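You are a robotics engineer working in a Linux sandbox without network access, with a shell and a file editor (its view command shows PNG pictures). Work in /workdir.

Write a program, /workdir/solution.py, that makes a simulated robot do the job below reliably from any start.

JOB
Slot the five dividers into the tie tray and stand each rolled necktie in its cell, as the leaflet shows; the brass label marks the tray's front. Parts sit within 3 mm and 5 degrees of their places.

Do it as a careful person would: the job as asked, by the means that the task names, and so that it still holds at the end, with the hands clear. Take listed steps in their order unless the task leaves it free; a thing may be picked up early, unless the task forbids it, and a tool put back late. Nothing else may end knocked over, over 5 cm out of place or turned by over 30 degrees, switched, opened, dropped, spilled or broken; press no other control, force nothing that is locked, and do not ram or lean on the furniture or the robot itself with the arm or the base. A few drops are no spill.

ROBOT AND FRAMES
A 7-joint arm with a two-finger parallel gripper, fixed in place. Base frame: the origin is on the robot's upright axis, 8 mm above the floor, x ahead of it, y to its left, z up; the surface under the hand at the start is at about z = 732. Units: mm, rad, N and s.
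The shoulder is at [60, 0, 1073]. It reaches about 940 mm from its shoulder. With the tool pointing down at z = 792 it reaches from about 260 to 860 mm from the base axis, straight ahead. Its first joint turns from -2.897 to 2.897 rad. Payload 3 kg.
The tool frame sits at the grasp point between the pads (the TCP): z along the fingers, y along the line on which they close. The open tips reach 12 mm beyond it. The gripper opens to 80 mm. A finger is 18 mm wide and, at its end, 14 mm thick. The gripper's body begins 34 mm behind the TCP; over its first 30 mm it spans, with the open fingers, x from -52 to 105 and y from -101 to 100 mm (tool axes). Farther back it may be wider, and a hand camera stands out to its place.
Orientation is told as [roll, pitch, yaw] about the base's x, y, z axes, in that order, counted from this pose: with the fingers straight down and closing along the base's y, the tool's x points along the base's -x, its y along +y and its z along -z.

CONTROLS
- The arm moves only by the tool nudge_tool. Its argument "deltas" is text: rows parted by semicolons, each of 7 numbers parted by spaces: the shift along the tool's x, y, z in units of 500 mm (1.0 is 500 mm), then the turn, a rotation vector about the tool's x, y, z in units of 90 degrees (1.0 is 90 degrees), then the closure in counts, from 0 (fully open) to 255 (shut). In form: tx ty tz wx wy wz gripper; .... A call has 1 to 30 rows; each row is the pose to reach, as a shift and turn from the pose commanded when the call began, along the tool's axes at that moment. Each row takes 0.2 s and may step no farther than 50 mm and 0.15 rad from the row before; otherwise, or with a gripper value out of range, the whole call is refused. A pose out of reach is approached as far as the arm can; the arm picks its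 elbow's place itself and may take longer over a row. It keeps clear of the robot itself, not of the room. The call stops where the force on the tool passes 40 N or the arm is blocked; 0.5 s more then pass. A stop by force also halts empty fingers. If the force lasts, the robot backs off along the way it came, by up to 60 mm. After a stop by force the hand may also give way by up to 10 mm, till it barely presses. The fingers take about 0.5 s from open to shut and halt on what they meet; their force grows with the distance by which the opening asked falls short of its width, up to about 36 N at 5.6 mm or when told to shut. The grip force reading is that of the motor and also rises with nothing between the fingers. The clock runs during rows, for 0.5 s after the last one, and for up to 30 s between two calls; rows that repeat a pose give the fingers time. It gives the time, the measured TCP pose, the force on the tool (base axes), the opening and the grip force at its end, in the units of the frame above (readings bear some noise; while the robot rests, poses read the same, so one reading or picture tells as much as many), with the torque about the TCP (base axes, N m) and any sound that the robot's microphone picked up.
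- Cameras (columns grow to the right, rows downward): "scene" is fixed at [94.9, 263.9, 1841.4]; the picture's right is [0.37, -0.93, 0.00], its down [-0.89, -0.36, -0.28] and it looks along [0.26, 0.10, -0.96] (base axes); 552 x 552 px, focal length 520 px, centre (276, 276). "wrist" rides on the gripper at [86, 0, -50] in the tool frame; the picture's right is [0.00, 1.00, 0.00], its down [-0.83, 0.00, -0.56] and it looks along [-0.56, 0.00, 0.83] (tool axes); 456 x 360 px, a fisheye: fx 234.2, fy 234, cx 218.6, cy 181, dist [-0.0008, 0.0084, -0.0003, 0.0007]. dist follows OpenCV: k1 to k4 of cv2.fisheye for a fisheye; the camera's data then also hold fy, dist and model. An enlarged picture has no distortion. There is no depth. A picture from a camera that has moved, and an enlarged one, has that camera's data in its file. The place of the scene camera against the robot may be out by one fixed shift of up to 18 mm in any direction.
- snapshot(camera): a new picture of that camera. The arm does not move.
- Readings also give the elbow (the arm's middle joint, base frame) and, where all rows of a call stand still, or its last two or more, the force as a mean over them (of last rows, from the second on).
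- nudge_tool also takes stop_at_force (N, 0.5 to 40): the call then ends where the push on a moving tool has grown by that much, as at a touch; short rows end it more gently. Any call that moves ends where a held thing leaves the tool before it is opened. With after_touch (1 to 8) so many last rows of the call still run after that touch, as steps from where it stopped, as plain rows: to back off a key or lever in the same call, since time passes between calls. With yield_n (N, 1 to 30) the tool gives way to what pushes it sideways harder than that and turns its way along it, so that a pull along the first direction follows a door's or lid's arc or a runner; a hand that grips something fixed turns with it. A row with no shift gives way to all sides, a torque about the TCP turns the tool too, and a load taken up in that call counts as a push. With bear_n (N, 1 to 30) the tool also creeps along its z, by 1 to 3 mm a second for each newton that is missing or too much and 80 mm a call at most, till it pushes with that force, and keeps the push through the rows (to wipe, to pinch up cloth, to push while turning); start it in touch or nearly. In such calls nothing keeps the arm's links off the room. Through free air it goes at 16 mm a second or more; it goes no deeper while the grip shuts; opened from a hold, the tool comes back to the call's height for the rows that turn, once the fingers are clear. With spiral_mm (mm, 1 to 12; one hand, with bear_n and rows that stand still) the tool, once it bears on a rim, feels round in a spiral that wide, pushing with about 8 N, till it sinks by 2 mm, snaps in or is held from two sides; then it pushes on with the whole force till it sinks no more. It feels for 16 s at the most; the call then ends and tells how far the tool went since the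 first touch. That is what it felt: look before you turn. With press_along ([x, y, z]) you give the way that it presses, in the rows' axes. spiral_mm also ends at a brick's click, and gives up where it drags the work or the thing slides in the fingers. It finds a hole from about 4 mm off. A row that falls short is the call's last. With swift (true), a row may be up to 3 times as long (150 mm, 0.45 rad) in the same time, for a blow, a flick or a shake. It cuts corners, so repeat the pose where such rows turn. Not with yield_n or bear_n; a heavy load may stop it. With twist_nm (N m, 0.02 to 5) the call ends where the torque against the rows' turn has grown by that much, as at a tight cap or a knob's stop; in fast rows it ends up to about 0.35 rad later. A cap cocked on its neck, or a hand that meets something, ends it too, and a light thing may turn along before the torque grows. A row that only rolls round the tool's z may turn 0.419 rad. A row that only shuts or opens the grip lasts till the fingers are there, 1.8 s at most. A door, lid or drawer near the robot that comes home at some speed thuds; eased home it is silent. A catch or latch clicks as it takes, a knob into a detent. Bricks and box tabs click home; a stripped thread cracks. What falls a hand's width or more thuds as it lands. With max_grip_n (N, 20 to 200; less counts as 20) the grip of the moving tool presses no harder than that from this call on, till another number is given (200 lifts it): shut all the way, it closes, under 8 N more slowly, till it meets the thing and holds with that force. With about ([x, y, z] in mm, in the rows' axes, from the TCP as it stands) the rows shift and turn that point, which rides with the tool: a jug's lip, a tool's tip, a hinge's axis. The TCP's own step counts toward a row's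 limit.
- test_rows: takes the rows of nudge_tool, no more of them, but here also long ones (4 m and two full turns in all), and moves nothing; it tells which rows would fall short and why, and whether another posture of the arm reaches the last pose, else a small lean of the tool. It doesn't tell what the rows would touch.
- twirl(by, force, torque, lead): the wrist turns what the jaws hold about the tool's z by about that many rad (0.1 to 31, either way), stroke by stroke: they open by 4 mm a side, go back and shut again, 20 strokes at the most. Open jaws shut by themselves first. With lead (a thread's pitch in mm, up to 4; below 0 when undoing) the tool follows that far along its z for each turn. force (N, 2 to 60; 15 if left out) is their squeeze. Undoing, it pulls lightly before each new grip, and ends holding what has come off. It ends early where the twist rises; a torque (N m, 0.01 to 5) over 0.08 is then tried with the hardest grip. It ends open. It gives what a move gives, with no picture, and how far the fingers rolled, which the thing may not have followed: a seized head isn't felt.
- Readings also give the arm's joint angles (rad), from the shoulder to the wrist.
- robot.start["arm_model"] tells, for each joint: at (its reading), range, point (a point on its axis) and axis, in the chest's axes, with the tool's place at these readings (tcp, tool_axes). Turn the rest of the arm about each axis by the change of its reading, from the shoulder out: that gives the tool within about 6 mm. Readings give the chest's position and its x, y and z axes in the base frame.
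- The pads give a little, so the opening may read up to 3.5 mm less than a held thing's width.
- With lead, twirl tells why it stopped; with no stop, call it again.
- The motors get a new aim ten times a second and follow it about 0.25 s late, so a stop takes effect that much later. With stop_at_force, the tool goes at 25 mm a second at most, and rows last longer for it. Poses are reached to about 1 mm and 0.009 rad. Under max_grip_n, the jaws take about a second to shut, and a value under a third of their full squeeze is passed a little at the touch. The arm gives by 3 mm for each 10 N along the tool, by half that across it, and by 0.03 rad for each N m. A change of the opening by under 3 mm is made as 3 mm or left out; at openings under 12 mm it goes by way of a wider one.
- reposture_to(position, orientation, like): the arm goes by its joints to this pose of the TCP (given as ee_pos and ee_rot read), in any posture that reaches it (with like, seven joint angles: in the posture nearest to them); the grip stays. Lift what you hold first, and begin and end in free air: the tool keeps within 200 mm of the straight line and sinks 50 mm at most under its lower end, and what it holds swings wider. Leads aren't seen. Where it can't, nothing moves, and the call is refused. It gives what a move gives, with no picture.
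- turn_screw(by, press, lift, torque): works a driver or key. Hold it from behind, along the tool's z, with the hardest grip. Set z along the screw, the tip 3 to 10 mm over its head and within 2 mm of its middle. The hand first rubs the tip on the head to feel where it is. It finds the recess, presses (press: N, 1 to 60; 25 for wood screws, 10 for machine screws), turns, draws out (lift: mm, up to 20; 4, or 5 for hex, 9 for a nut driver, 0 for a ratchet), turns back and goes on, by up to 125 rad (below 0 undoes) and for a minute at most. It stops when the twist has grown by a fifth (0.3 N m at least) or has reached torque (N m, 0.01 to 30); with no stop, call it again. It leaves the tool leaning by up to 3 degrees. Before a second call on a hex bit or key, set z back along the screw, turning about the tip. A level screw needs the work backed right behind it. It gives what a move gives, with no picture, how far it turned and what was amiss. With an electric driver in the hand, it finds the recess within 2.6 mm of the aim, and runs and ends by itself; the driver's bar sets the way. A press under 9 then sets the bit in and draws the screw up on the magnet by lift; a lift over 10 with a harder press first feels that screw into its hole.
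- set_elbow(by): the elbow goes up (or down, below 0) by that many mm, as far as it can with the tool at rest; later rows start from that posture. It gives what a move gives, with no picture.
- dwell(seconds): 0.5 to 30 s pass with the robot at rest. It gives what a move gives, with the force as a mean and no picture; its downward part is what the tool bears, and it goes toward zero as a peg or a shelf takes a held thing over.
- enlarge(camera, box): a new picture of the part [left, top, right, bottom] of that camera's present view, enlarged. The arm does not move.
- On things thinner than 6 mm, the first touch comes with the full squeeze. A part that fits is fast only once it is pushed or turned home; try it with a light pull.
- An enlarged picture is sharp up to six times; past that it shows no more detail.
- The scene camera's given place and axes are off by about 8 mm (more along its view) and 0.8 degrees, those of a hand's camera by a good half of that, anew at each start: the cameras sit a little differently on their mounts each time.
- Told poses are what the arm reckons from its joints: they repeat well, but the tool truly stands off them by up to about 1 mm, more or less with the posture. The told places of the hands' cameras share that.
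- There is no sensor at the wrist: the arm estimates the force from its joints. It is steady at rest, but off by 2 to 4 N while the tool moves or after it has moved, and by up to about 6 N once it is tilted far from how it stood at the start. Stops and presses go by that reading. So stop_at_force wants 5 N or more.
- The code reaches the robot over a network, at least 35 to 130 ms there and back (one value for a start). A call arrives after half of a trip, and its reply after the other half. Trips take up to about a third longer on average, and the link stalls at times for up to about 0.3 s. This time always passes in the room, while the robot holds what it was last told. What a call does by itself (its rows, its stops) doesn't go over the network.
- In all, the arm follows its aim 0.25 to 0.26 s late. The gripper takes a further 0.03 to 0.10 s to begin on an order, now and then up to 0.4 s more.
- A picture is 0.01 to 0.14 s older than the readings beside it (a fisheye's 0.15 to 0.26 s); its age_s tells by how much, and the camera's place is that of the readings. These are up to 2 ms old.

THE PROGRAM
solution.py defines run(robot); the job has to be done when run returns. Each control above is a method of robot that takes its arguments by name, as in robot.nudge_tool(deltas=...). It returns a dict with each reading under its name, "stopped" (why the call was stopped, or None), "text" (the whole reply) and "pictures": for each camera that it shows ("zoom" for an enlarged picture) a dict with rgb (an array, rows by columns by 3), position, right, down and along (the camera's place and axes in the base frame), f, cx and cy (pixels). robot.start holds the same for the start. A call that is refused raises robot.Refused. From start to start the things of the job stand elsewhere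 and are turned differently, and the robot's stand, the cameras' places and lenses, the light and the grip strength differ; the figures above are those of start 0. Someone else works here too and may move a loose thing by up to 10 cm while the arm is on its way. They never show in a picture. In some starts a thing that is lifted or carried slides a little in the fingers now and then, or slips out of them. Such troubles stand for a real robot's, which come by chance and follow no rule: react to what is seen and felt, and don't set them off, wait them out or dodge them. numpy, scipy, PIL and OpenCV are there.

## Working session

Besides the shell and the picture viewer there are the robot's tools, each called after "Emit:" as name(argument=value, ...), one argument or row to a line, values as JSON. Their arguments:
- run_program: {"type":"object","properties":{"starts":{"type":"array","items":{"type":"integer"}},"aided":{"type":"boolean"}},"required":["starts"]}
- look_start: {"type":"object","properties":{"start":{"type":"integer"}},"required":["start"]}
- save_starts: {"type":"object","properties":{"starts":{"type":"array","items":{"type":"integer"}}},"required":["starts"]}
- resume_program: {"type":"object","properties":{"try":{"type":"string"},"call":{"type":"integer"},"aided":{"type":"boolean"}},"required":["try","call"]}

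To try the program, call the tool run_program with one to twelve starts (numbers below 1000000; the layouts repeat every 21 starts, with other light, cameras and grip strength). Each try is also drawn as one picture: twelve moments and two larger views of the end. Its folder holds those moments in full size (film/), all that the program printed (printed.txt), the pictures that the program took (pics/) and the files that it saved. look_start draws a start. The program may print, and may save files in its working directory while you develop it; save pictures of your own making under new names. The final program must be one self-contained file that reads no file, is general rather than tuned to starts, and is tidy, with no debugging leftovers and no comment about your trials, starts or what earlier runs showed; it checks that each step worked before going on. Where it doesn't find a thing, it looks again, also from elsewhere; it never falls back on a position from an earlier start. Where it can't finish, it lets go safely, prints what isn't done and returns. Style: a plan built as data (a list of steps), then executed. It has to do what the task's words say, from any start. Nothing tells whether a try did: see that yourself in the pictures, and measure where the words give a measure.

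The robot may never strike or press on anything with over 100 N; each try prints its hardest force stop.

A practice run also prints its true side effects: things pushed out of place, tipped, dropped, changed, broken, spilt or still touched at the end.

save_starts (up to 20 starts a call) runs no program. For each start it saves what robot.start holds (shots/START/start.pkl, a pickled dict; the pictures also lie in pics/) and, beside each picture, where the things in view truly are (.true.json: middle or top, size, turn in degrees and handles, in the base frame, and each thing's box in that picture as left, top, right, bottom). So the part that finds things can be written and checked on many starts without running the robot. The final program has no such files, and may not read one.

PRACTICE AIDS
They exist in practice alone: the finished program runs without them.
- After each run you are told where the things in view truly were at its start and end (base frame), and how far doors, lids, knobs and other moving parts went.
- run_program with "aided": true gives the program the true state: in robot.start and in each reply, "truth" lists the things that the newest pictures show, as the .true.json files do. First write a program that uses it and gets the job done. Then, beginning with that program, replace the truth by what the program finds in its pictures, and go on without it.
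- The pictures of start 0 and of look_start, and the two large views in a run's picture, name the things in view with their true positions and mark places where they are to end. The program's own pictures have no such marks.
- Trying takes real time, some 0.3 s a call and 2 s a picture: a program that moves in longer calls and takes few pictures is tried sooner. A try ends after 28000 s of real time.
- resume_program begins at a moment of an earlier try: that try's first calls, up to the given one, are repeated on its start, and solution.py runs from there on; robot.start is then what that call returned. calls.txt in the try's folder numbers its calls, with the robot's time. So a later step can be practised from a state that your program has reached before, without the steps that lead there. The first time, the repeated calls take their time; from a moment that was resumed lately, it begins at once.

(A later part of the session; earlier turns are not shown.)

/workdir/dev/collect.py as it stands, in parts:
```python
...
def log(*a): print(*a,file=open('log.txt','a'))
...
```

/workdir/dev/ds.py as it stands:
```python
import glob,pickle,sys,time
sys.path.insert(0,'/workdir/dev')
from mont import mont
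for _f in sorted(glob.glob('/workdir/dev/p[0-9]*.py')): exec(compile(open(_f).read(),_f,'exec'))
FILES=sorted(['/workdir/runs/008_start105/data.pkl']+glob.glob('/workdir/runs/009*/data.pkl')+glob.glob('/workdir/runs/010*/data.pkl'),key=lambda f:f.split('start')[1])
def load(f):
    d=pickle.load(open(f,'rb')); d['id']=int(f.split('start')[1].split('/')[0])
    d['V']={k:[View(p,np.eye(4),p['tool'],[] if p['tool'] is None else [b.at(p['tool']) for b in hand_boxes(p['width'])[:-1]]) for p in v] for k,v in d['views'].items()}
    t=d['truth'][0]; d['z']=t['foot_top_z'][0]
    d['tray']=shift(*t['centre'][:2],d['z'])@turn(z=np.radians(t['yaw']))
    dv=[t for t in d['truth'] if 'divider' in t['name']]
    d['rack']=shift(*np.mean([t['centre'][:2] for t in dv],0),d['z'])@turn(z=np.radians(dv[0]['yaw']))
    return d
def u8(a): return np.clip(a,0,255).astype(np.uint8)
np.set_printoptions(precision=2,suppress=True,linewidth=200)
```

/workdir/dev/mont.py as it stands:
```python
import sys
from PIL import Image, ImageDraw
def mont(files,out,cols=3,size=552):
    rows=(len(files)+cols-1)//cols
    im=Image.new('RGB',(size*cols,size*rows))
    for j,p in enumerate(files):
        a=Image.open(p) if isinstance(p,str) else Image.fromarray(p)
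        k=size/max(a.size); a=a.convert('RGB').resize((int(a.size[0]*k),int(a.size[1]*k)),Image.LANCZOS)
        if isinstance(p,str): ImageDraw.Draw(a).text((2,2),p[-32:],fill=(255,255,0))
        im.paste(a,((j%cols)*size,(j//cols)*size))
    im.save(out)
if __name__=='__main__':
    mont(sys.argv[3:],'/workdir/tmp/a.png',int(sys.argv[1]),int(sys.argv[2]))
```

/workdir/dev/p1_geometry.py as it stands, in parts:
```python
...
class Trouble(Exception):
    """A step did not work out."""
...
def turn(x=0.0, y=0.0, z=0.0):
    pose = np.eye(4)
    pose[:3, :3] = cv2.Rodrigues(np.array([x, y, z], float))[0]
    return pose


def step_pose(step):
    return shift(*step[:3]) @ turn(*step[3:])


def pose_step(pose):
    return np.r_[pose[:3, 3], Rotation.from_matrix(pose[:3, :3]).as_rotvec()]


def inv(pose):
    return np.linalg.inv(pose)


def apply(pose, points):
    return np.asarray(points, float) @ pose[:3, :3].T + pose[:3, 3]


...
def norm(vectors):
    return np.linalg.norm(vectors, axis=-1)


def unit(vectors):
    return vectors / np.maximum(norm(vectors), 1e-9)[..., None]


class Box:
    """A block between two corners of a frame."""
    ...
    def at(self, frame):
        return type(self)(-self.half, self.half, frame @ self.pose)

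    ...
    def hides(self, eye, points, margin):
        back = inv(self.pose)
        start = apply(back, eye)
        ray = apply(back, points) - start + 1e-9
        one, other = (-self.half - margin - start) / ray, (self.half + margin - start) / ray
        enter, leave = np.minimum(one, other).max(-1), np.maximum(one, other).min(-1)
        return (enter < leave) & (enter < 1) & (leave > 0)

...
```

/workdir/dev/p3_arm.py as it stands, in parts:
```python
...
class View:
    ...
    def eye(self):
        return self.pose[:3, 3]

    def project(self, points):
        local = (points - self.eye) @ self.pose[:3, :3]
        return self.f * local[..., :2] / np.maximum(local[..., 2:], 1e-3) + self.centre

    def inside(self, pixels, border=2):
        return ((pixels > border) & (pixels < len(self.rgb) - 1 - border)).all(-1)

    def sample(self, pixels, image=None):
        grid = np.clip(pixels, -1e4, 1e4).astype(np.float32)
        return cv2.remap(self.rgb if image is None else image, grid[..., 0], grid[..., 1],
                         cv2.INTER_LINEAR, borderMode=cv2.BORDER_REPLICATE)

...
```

View /workdir/tmp/a.png

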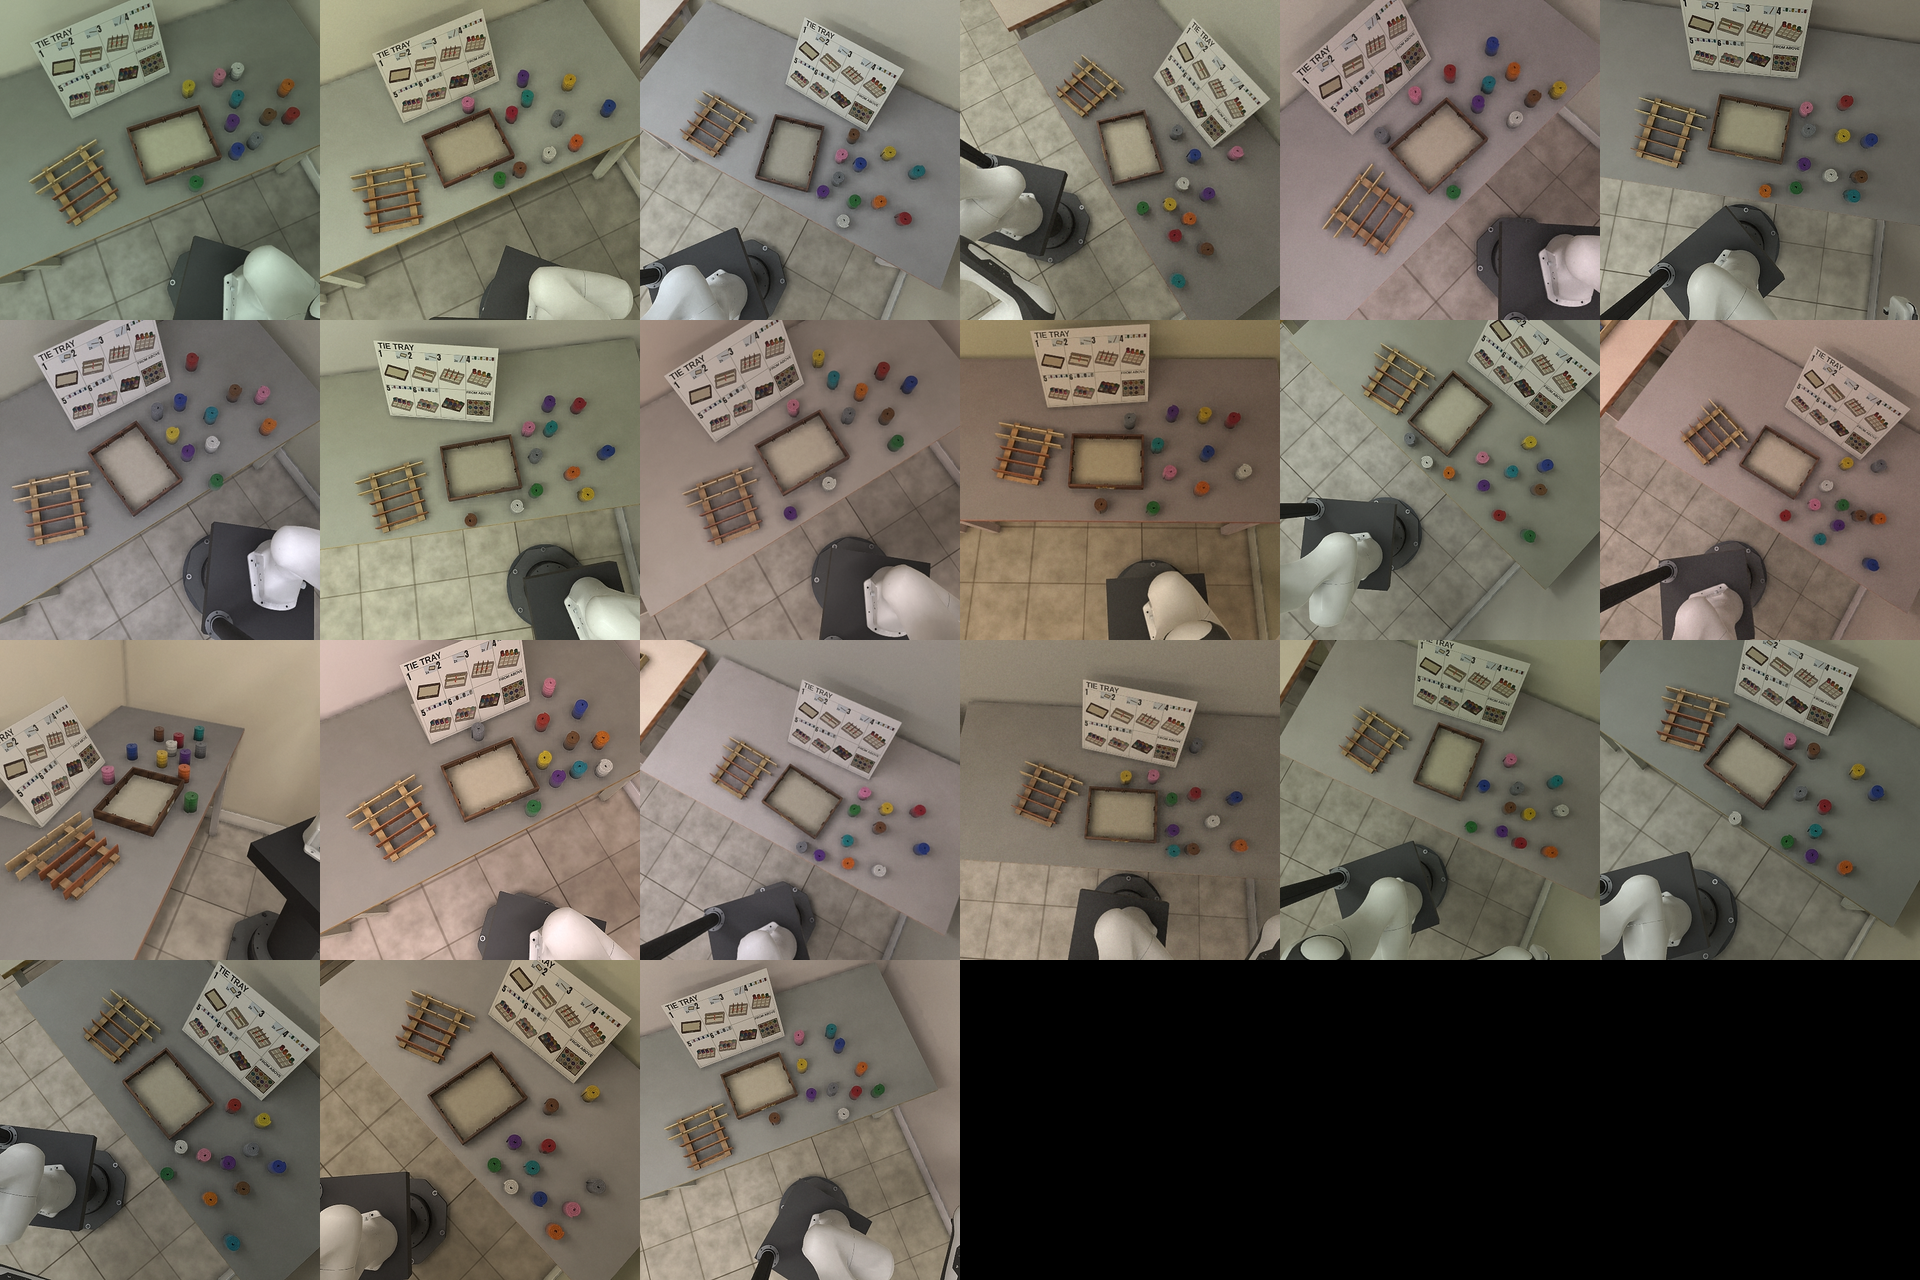

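Emit:
save_starts(
  starts=[200,201,202,203,204,205,206,207,208,209,210,211,212,213,214,215,216,217,218,219],
)

```text
shots/200: start.pkl, pics/000_scene.true.json, pics/000_wrist.true.json
shots/201: start.pkl, pics/000_scene.true.json, pics/000_wrist.true.json
shots/202: start.pkl, pics/000_scene.true.json, pics/000_wrist.true.json
shots/203: start.pkl, pics/000_scene.true.json, pics/000_wrist.true.json
shots/204: start.pkl, pics/000_scene.true.json, pics/000_wrist.true.json
shots/205: start.pkl, pics/000_scene.true.json, pics/000_wrist.true.json
shots/206: start.pkl, pics/000_scene.true.json, pics/000_wrist.true.json
shots/207: start.pkl, pics/000_scene.true.json, pics/000_wrist.true.json
shots/208: start.pkl, pics/000_scene.true.json, pics/000_wrist.true.json
shots/209: start.pkl, pics/000_scene.true.json, pics/000_wrist.true.json
shots/210: start.pkl, pics/000_scene.true.json, pics/000_wrist.true.json
shots/211: start.pkl, pics/000_scene.true.json, pics/000_wrist.true.json
shots/212: start.pkl, pics/000_scene.true.json, pics/000_wrist.true.json
shots/213: start.pkl, pics/000_scene.true.json, pics/000_wrist.true.json
shots/214: start.pkl, pics/000_scene.true.json, pics/000_wrist.true.json
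shots/215: start.pkl, pics/000_scene.true.json, pics/000_wrist.true.json
shots/216: start.pkl, pics/000_scene.true.json, pics/000_wrist.true.json
shots/217: start.pkl, pics/000_scene.true.json, pics/000_wrist.true.json
shots/218: start.pkl, pics/000_scene.true.json, pics/000_wrist.true.json
shots/219: start.pkl, pics/000_scene.true.json, pics/000_wrist.true.json
```

Emit:
save_starts(
  starts=[220,221,222,223,224,225,226,227,228,229,230,231,232,233,234,235,236,237,238,239],
)

```text
shots/220: start.pkl, pics/000_scene.true.json, pics/000_wrist.true.json
shots/221: start.pkl, pics/000_scene.true.json, pics/000_wrist.true.json
shots/222: start.pkl, pics/000_scene.true.json, pics/000_wrist.true.json
shots/223: start.pkl, pics/000_scene.true.json, pics/000_wrist.true.json
shots/224: start.pkl, pics/000_scene.true.json, pics/000_wrist.true.json
shots/225: start.pkl, pics/000_scene.true.json, pics/000_wrist.true.json
shots/226: start.pkl, pics/000_scene.true.json, pics/000_wrist.true.json
shots/227: start.pkl, pics/000_scene.true.json, pics/000_wrist.true.json
shots/228: start.pkl, pics/000_scene.true.json, pics/000_wrist.true.json
shots/229: start.pkl, pics/000_scene.true.json, pics/000_wrist.true.json
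shots/230: start.pkl, pics/000_scene.true.json, pics/000_wrist.true.json
shots/231: start.pkl, pics/000_scene.true.json, pics/000_wrist.true.json
shots/232: start.pkl, pics/000_scene.true.json, pics/000_wrist.true.json
shots/233: start.pkl, pics/000_scene.true.json, pics/000_wrist.true.json
shots/234: start.pkl, pics/000_scene.true.json, pics/000_wrist.true.json
shots/235: start.pkl, pics/000_scene.true.json, pics/000_wrist.true.json
shots/236: start.pkl, pics/000_scene.true.json, pics/000_wrist.true.json
shots/237: start.pkl, pics/000_scene.true.json, pics/000_wrist.true.json
shots/238: start.pkl, pics/000_scene.true.json, pics/000_wrist.true.json
shots/239: start.pkl, pics/000_scene.true.json, pics/000_wrist.true.json
```

Emit:
save_starts(
  starts=[240,241,242,243,244,245,246,247,248,249,250,251,252,253,254,255,256,257,258,259],
)

```text
shots/240: start.pkl, pics/000_scene.true.json, pics/000_wrist.true.json
shots/241: start.pkl, pics/000_scene.true.json, pics/000_wrist.true.json
shots/242: start.pkl, pics/000_scene.true.json, pics/000_wrist.true.json
shots/243: start.pkl, pics/000_scene.true.json, pics/000_wrist.true.json
shots/244: start.pkl, pics/000_scene.true.json, pics/000_wrist.true.json
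shots/245: start.pkl, pics/000_scene.true.json, pics/000_wrist.true.json
shots/246: start.pkl, pics/000_scene.true.json, pics/000_wrist.true.json
shots/247: start.pkl, pics/000_scene.true.json, pics/000_wrist.true.json
shots/248: start.pkl, pics/000_scene.true.json, pics/000_wrist.true.json
shots/249: start.pkl, pics/000_scene.true.json, pics/000_wrist.true.json
shots/250: start.pkl, pics/000_scene.true.json, pics/000_wrist.true.json
shots/251: start.pkl, pics/000_scene.true.json, pics/000_wrist.true.json
shots/252: start.pkl, pics/000_scene.true.json, pics/000_wrist.true.json
shots/253: start.pkl, pics/000_scene.true.json, pics/000_wrist.true.json
shots/254: start.pkl, pics/000_scene.true.json, pics/000_wrist.true.json
shots/255: start.pkl, pics/000_scene.true.json, pics/000_wrist.true.json
shots/256: start.pkl, pics/000_scene.true.json, pics/000_wrist.true.json
shots/257: start.pkl, pics/000_scene.true.json, pics/000_wrist.true.json
shots/258: start.pkl, pics/000_scene.true.json, pics/000_wrist.true.json
shots/259: start.pkl, pics/000_scene.true.json, pics/000_wrist.true.json
```

```bash
cd /workdir; python3 - <<'E'
import json,pickle,numpy as np,glob
S=np.array([60,0,1073.]); rows=[]
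az=lambda p:np.degrees(np.arctan2(p[1],p[0]-60))
for i in sorted(int(p.split('/')[1]) for p in glob.glob('shots/*')):
    t=json.load(open(f'/workdir/shots/{i}/pics/000_scene.true.json'))['things']+json.load(open(f'/workdir/shots/{i}/pics/000_wrist.true.json'))['things']
    s=pickle.load(open(f'/workdir/shots/{i}/start.pkl','rb')); sc=s['pictures']['scene']; w=s['pictures']['wrist']
    tr=[a for a in t if a['name']=='tie tray'][0]
    ti=np.array([a['centre'] for a in t if 'neck' in a['name']])
    dv=[a for a in t if 'divider' in a['name']]
    lf=[a for a in t if a['name'] not in ('tie tray','long divider','short divider','rolled necktie')]
    if lf: print(i,lf,tr['foot_top_z'])
    out=[]
    for a in dv:
        y=np.radians(a['yaw']); u=np.array([np.cos(y),np.sin(y)]); n=np.array([-u[1],u[0]])
        d=np.array(a['centre'][:2])-S[:2]; out.append(np.hypot(d@n,max(abs(d@u)-100,0)))
    r=np.hypot(ti[:,0]-60,ti[:,1])
    mid=sc['position']+sc['along']*(740-sc['position'][2])/sc['along'][2]
    a0=az(tr['centre'])
    rows.append([i,np.degrees(np.arccos(-sc['along'][2])),sc['position'][2],az(mid)-a0,a0,np.hypot(tr['centre'][0]-60,tr['centre'][1]),max(out),r.min(),r.max(),min(az(p) for p in ti)-a0,max(az(a['centre']) for a in dv)-a0,az(s['ee_pos'])-a0,s['ee_pos'][2],tr['foot_top_z'][0],w['f'],*(w['position']-s['ee_pos'])[[0,2]],w['along'][2]*100,len(sc['rgb']),len(w['rgb'])])
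    if rows[-1][1]>30: print('oblique',i,sc['position'],sc['along'])
rows=np.array(rows); np.set_printoptions(precision=0,suppress=True,linewidth=200)
print('id tilt camz mid-az trayaz trayr divr100 tiemin tiemax tieaz divaz eeaz eez table f')
for q in (0,5,50,90,95,100): print(np.percentile(rows,q,axis=0))
print(rows[np.argsort(-rows[:,8])[:12]][:,[0,8]].T); print(rows[np.argsort(-rows[:,6])[:14]][:,[0,6]].T); print(rows[np.argsort(rows[:,7])[:8]][:,[0,7]].T)
E
```

```text
oblique 215 [-614.3  598.6 1749.8] [ 0.7207 -0.1091 -0.6846]
oblique 218 [ 256.5 1376.  1589.6] [ 0.243  -0.7788 -0.5783]
oblique 220 [ 748.   -87.4 1706.3] [-0.2937  0.4781 -0.8277]
oblique 232 [-507.2  604.2 1927.6] [ 0.5779 -0.1299 -0.8057]
oblique 244 [ -74.7  540.4 1723.4] [ 0.4848 -0.1327 -0.8645]
oblique 252 [-257.4  532.8 1607. ] [ 0.5891 -0.1491 -0.7942]
id tilt camz mid-az trayaz trayr divr100 tiemin tiemax tieaz divaz eeaz eez table f
[   0.    5. 1590.  -21.  -11.  426.  596.  302.  705.  -60.   21.  -58.  976.  730.  234.  -86.   49.  -83.  552.  360.]
[   4.    7. 1729.  -12.   21.  504.  659.  330.  753.  -57.   24.  -54.  988.  731.  234.  -86.   50.  -83.  552.  360.]
[ 217.   14. 1864.   -2.   49.  589.  724.  417.  811.  -49.   33.  -19. 1042.  740.  234.  -86.   50.  -83.  552.  360.]
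[ 251.   21. 2174.    4.   64.  669.  833.  468.  889.  -45.   38.   31. 1081.  748.  234.  -85.   50.  -83.  552.  360.]
[ 255.   33. 2197.    5.   64.  679.  839.  468.  897.  -41.   38.   34. 1087.  749.  234.  -85.   50.  -83.  552.  360.]
[ 259.   55. 2237.    7.   65.  680.  858.  497.  914.  -40.   41.   41. 1100.  750.  234.  -85.   50.  -82.  552.  360.]
[[224. 245. 203.  14. 219.   9. 240. 235. 214. 256.   4.  20.]
 [914. 914. 897. 897. 897. 897. 897. 889. 889. 889. 889. 888.]]
[[ 20. 230. 209. 251. 220. 207. 228.  18. 249. 241. 239. 218.   8.  13.]
 [858. 858. 857. 857. 839. 838. 838. 838. 838. 826. 813. 813. 813. 799.]]
[[237. 205. 226.   7. 217. 259.  10. 238.]
 [302. 319. 319. 330. 330. 330. 338. 339.]]
```

```bash
cd /workdir
cat > dev/p2_parts.py <<'E'
# ---------------------------------------------------------------- the kit

RIM, FLOOR = 38.0, 6.0                      # heights of the tray's rim and floor over the table
INNER = (134.0, 100.0)                      # half sizes of the tray's inside; its front is at -y
SLOT_GAP = 4.8
CELL = 68.0
DIVIDER_HEIGHT = 32.0
TIE_RADIUS, TIE_HEIGHT = 25.0, 60.0


def tray_boxes():
    boxes = []
    for quarter in range(4):
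        side = turn(z=quarter * np.pi / 2)
        near, half = INNER[quarter % 2], INNER[1 - quarter % 2] + 8
        boxes += [Box((near, -half, FLOOR), (near + 8, half, RIM), side),
                  Box((near + 7, -half, 0), (near + 8, half, FLOOR), side)]
        for slot in ((-34, 34), (-68, 0, 68))[quarter % 2]:
            boxes += [Box((near - 5, slot + way * SLOT_GAP / 2, FLOOR),
                          (near, slot + way * (SLOT_GAP / 2 + 4), RIM), side) for way in (-1, 1)]
    return boxes


TRAY = tray_boxes()


E
cat > dev/p4_vision.py <<'E'
# ---------------------------------------------------------------- fitting outlines to pictures

DARK = np.array([0.2, -0.5, -0.7])          # weights on log colours: the tray against its ground
WARM = np.array([2.0, 0.0, -2.0])           # light wood against its ground


def logs(rgb):
    return np.log(rgb + 25.0)


def outline(boxes, eye, spacing):
    """Points on the boxes' outlines, with the direction along and the direction outward."""
    points, along, out = [], [], []
    for box in boxes:
        local, axes = apply(inv(box.pose), eye), box.pose[:3, :3].T
        for i, one, other in itertools.product(range(3), (-1, 1), (-1, 1)):
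            j, k = (i + 1) % 3, (i + 2) % 3
            if (one * local[j] > box.half[j]) == (other * local[k] > box.half[k]) or box.half[i] < 1.5:
                continue
            count = max(int(2 * box.half[i] / spacing), 2)
            marks = np.linspace(-1, 1, count) * (box.half[i] - min(3, 0.65 * box.half[i]))
            edge = (box.pose[:3, 3] + one * box.half[j] * axes[j] + other * box.half[k] * axes[k]
                    + marks[:, None] * axes[i])
            normal = unit(np.cross(axes[i], edge[0] - eye))
            points.append(edge)
            along += [axes[i]] * count
            out += [normal * np.sign(normal @ (one * axes[j] + other * axes[k]))] * count
    return np.concatenate(points), np.array(along), np.array(out)


def measure_outline(view, boxes, others, reach, tone, spacing):
    """How far outward each clearly visible outline point is seen, and how sure that is."""
    points, along, out = outline(boxes, view.eye, spacing)
    clear = view.inside(view.project(points + reach * out)) & view.inside(view.project(points - reach * out))
    behind = view.eye + 8 * (points + 1.5 * out - view.eye)
    for box in boxes:
        clear &= ~box.hides(view.eye, behind, 0.3)
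    for box in [*others, *view.blinds]:
        clear &= ~box.hides(view.eye, behind, 2.5)
    points, along, out = points[clear], along[clear], out[clear]
    if not clear.any():
        return points, out, np.zeros(0), np.zeros(0)
    pixel = 1 / norm(view.project(points + out) - view.project(points))
    stride = np.maximum(reach, 3 * pixel) / 16
    probes = points[:, None] + (np.arange(-20, 21) * stride[:, None])[..., None] * out[:, None]
    colours = np.mean([view.sample(view.project(probes + side * along[:, None]))
                       for side in (-0.6, -0.3, 0, 0.3, 0.6)], axis=0)
    slope = ndimage.gaussian_filter1d(colours, 1.3, axis=1, order=1) / (colours.mean(1, keepdims=True) + 25)
    strength = (norm(slope) + np.abs(slope @ WARM) if tone is None else -slope @ tone)
    strength *= np.maximum(1, 0.7 * pixel / stride)[:, None]
    rows = np.arange(len(points))
    best = 4 + np.argmax(strength[:, 4:-4] * np.exp(-0.5 * np.linspace(-1, 1, 33) ** 2), axis=1)
    best += np.argmax([strength[rows, best + k] for k in range(-2, 3)], axis=0) - 2
    before, peak, after = (strength[rows, best + k] for k in (-1, 0, 1))
    fine = np.clip(0.5 * (after - before) / np.maximum(2 * peak - before - after, 1e-6), -1, 1)
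    return points, out, np.where(peak > 0.025, (best - 20 + fine) * stride, 99.0), np.hypot(0.4 * pixel, 0.04)


def leverage(frame, points, out):
    """How a small step of the frame moves outline points outward."""
    axes = frame[:3, :3]
    return np.hstack([out @ axes, np.cross(points - frame[:3, 3], out) @ axes])


def fit_outline(views, shape, pose, freedom, others=(), tone=None, reaches=(8, 4, 2, 1.2, 1.2), spacing=4.0):
    """The pose that lays the shape's outline on the pictures, the share of it that fits, and the doubt left."""
    prior = np.diag(1 / np.maximum(freedom, 1e-6) ** 2)
    total = np.zeros(6)
    for reach in reaches:
        boxes = [box.at(pose) for box in shape]
        found = [measure_outline(view, boxes, others, reach, tone, spacing) for view in views]
        points, out, offset, noise = (np.concatenate(part) for part in zip(*found))
        if len(points) < 12:
            return pose, 0.0, np.asarray(freedom)
        slope, step = leverage(pose, points, out), np.zeros(6)
        for scale in (1, 0.6, 0.35, 0.25, 0.25):
            width = np.maximum(scale * reach, 2 * noise)
            weight = 1 / (noise * (1 + ((offset - slope @ step) / width) ** 2)) ** 2
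            normal = slope.T @ (slope * weight[:, None]) + prior
            step = np.linalg.solve(normal, slope.T @ (weight * offset) - prior @ total)
        pose, total = pose @ step_pose(step), total + step
    share = np.mean(np.abs(offset - slope @ step) < 0.3 + 2 * noise)
    return pose, share, np.sqrt(np.diag(inv(normal)))


def calibrate(views, tray):
    """Solves for the tray's pose and the wrist camera's seat from views with different hand poses."""
    correction = np.eye(4)
    arm_error = np.diag(1 / np.repeat([0.3, 0.0007], 3) ** 2)
    prior = np.diag(1 / np.array([50, 50, 50, 1e-6, 1e-6, 1, 4, 4, 4, 0.01, 0.01, 0.01]) ** 2)
    seen = []
    for view in views:
        pose, share, _ = fit_outline([view], TRAY, tray, [10, 10, 10, 0.02, 0.02, 0.05], tone=DARK,
                                     reaches=(12, 8, 4, 2, 1.2, 1.2))
        if share > 0.6:
            points, out, offset, noise = measure_outline(view, [box.at(pose) for box in TRAY], (), 1.2, DARK, 4.0)
            slope = (leverage(view.pose, points, out) / noise[:, None])[np.abs(offset) < 1]
            seen.append((view.told, inv(pose) @ view.pose, inv(inv(slope.T @ slope / 9) + inv(arm_error))))
    if len(seen) < 4:
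        raise Trouble("the tray was not seen well enough to calibrate the wrist camera")
    for _ in range(8):
        normal, pull = prior.copy(), -prior @ np.r_[np.zeros(6), pose_step(correction)]
        misfits = []
        for told, camera, weight in seen:
            def miss(step):
                return pose_step(inv(told @ correction @ step_pose(step[6:])) @ tray @ step_pose(step[:6]) @ camera)
            error = miss(np.zeros(12))
            slope = np.column_stack([(miss(1e-5 * axis) - error) / 1e-5 for axis in np.eye(12)])
            normal += slope.T @ weight @ slope
            pull -= slope.T @ weight @ error
            misfits.append(np.sqrt(error @ weight @ error / 6))
        step = np.linalg.solve(normal, pull)
        tray, correction = tray @ step_pose(step[:6]), correction @ step_pose(step[6:])
    return tray, correction, max(misfits)


E
cat >> dev/ds.py <<'E'
def draw(view,boxes,others=(),tone=None,reach=1.5,k=2,spacing=4.):
    im=cv2.resize(u8(view.rgb),None,fx=k,fy=k,interpolation=cv2.INTER_CUBIC)
    p,o,d,n=measure_outline(view,boxes,others,reach,tone,spacing)
    for q,e,s in zip((view.project(p)+.5)*k-.5,d,n):
        cv2.circle(im,tuple(int(x*16) for x in q),20,(0,255,0) if abs(e)<.3+2*s else (255,0,0),-1,cv2.LINE_AA,4)
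    return im
def cal(d):
    tray,corr,m=calibrate(d['V']['tray'],d['tray'])
    for k,vs in d['V'].items():
        for v in vs:
            if v.tool is not None: v.pose=v.told@corr
    d['fit']=tray; d['corr']=corr; return m
E
cat > /tmp/t.py <<'E'
exec(open('/workdir/dev/ds.py').read())
R=[]
for f in FILES:
    d=load(f); t=time.time()
    m=cal(d); e=pose_step(inv(d['tray'])@d['fit']); c=pose_step(d['corr'])
    print(d['id'],e[:3],(e[5]*57.3).round(2),c[:3],c[3:]*1000,round(m,2),round(time.time()-t,1))
    for v in d['V']['tray']:
        pose,sh,_=fit_outline([v],TRAY,d['fit'],[.3,.3,.3,.0005,.0005,.001],tone=DARK,reaches=(2,1.2))
        p,o,dd,n=measure_outline(v,[b.at(pose) for b in TRAY],(),1.5,DARK,4.)
        R.append(np.c_[apply(inv(pose),p),o@pose[:3,:3],dd])
R=np.concatenate(R); R=R[abs(R[:,6])<1.5]
for ax in (0,1):
  for dx,z in ((0,6),(0,38),(8,38),(8,0),(-5,38),(-5,6)):
    s=R[(abs(abs(R[:,ax])-INNER[ax]-dx)<.01)&(abs(R[:,2]-z)<.01)]
    if len(s): print(ax,dx,z,len(s),s[:,6].mean().round(2),s[:,6].std().round(2),np.linalg.lstsq(np.c_[s[:,3+ax]*np.sign(s[:,ax]),s[:,5]],s[:,6],rcond=None)[0])
mont([draw(v,[b.at(d['fit']) for b in TRAY],tone=DARK) for v in d['V']['tray']],'/workdir/tmp/a.png',3,600)
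E
python3 /tmp/t.py
```

```text
105 [-0.23  2.83 -3.33] 0.36 [  3.59  -0.38 -11.43] [ 8.07 -7.53 -6.76] 10.57 0.8
107 [-0.46  1.59 -0.74] 0.19 [0.73 4.67 3.03] [ 5.83 -0.63 -4.81] 0.92 0.8
108 [-0.04  0.63 -1.39] -0.45 [-1.14  1.61 -1.34] [8.6  2.44 6.97] 0.75 0.8
109 [0.06 2.28 5.87] 1.07 [ 0.34  4.78 -6.  ] [ -1.73   8.04 -24.25] 7.04 0.8
110 [-1.06  1.63 -1.08] 0.44 [-1.83  1.15  1.05] [-2.76  3.2  -4.35] 9.98 0.7
111 [ 0.03  1.24 -0.75] 0.48 [ 1.59 -2.47 -9.15] [ 3.39 -9.64 -8.71] 1.2 0.8
112 [-0.28  0.51 -0.07] 0.17 [-0.11  4.26 -2.37] [  6.82  -3.71 -17.04] 5.75 0.7
113 [0.25 1.67 0.14] -0.13 [ 1.05 -5.01  3.34] [-10.56  -3.52  -2.99] 0.59 0.7
114 [  0.79   3.7  -12.66] 1.24 [ 2.56 -1.59 12.24] [  8.9   -4.46 -25.13] 9.35 0.8
115 [-0.46 -0.14 -3.07] 0.18 [-3.88  4.89  2.36] [ 5.38 -5.08 -1.05] 3.91 0.7
116 [ 0.07  0.47 -0.79] 0.16 [-7.21 -4.35 -6.96] [ 4.55 15.18 -2.19] 8.78 0.8
117 [ 0.01  0.37 -4.21] 0.17 [ 0.46 -2.8  -0.06] [ -5.25   3.16 -11.  ] 4.03 0.8
118 [ 0.47  1.43 -0.91] 0.25 [ 0.48  3.5  -3.79] [-0.81  4.88 -4.66] 10.62 0.8Traceback (most recent call last):
  File "/tmp/t.py", line 5, in <module>
    m=cal(d); e=pose_step(inv(d['tray'])@d['fit']); c=pose_step(d['corr'])
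  File "<string>", line 23, in cal
  File "/workdir/dev/p4_vision.py", line 100, in calibrate
    raise Trouble("the tray was not seen well enough to calibrate the wrist camera")
Trouble: the tray was not seen well enough to calibrate the wrist camera
```

View /workdir/tmp/a.png

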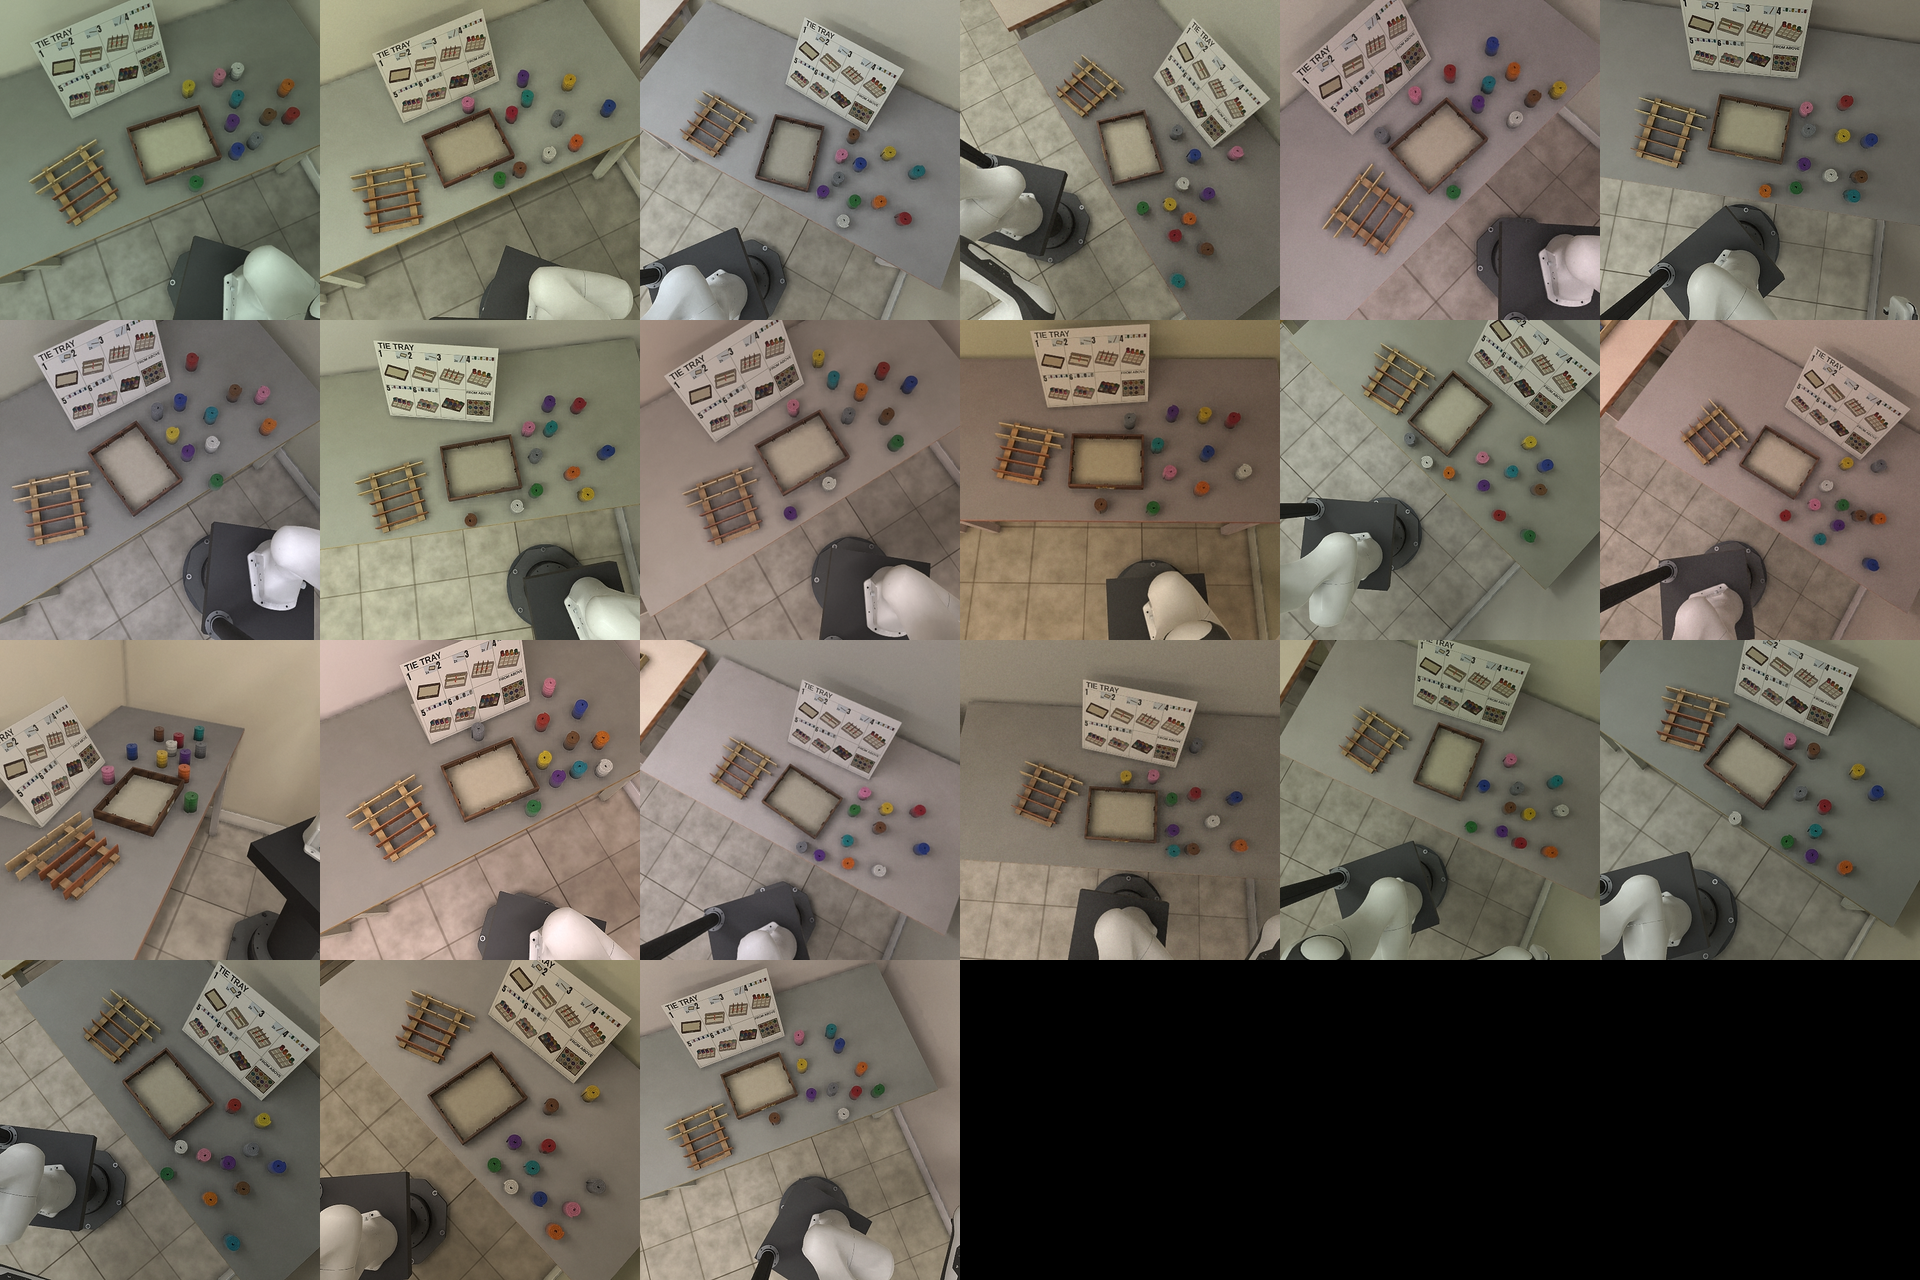

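```bash
cd /workdir; cat > /tmp/t.py <<'E'
exec(open('/workdir/dev/ds.py').read())
ims=[]
for f in (FILES[0],FILES[13]):
    d=load(f)
    for v in d['V']['tray']:
        pose,sh,db=fit_outline([v],TRAY,d['tray'],[10,10,10,.02,.02,.05],tone=DARK,reaches=(12,8,4,2,1.2,1.2))
        e=pose_step(inv(d['tray'])@pose)
        print(d['id'],e[:3],e[3:]*1000,round(sh,2),v.f)
        ims.append(draw(v,[b.at(pose) for b in TRAY],tone=DARK))
mont(ims[6:],'/workdir/tmp/a.png',3,500)
E
python3 /tmp/t.py
```

```text
105 [  5.25   5.09 -18.75] [ 47.62 -43.51 -13.15] 0.65 286.0
105 [  0.43  12.5  -10.65] [ 2.79 11.43 10.7 ] 0.84 245.7
105 [  0.5    8.16 -14.13] [-0.66 -8.55 -1.34] 0.53 356.2
105 [ -6.33   2.59 -12.92] [-4.04  3.84  4.39] 0.81 333.6
105 [ -0.85  -0.78 -14.05] [ 1.4  -6.57  1.94] 0.78 427.3
105 [ -3.07  -2.19 -11.35] [ -6.43 -44.17  -1.22] 0.59 318.7
119 [-4.87  1.6  -0.7 ] [ 40.45 -35.18 -17.19] 0.63 324.2
119 [-1.42  0.47  3.12] [-39.72 -22.95 -28.34] 0.56 246.9
119 [-0.67  3.73 -3.34] [87.48  7.01 -3.35] 0.44 376.9
119 [ 4.4   4.35 -4.74] [-8.82  5.31 -1.67] 0.65 321.1
119 [-0.19  0.39  4.53] [-0.32 -3.81 -3.37] 0.86 387.0
119 [ 2.61  6.73 -3.7 ] [ -7.93 -15.45   2.84] 0.58 293.0
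```

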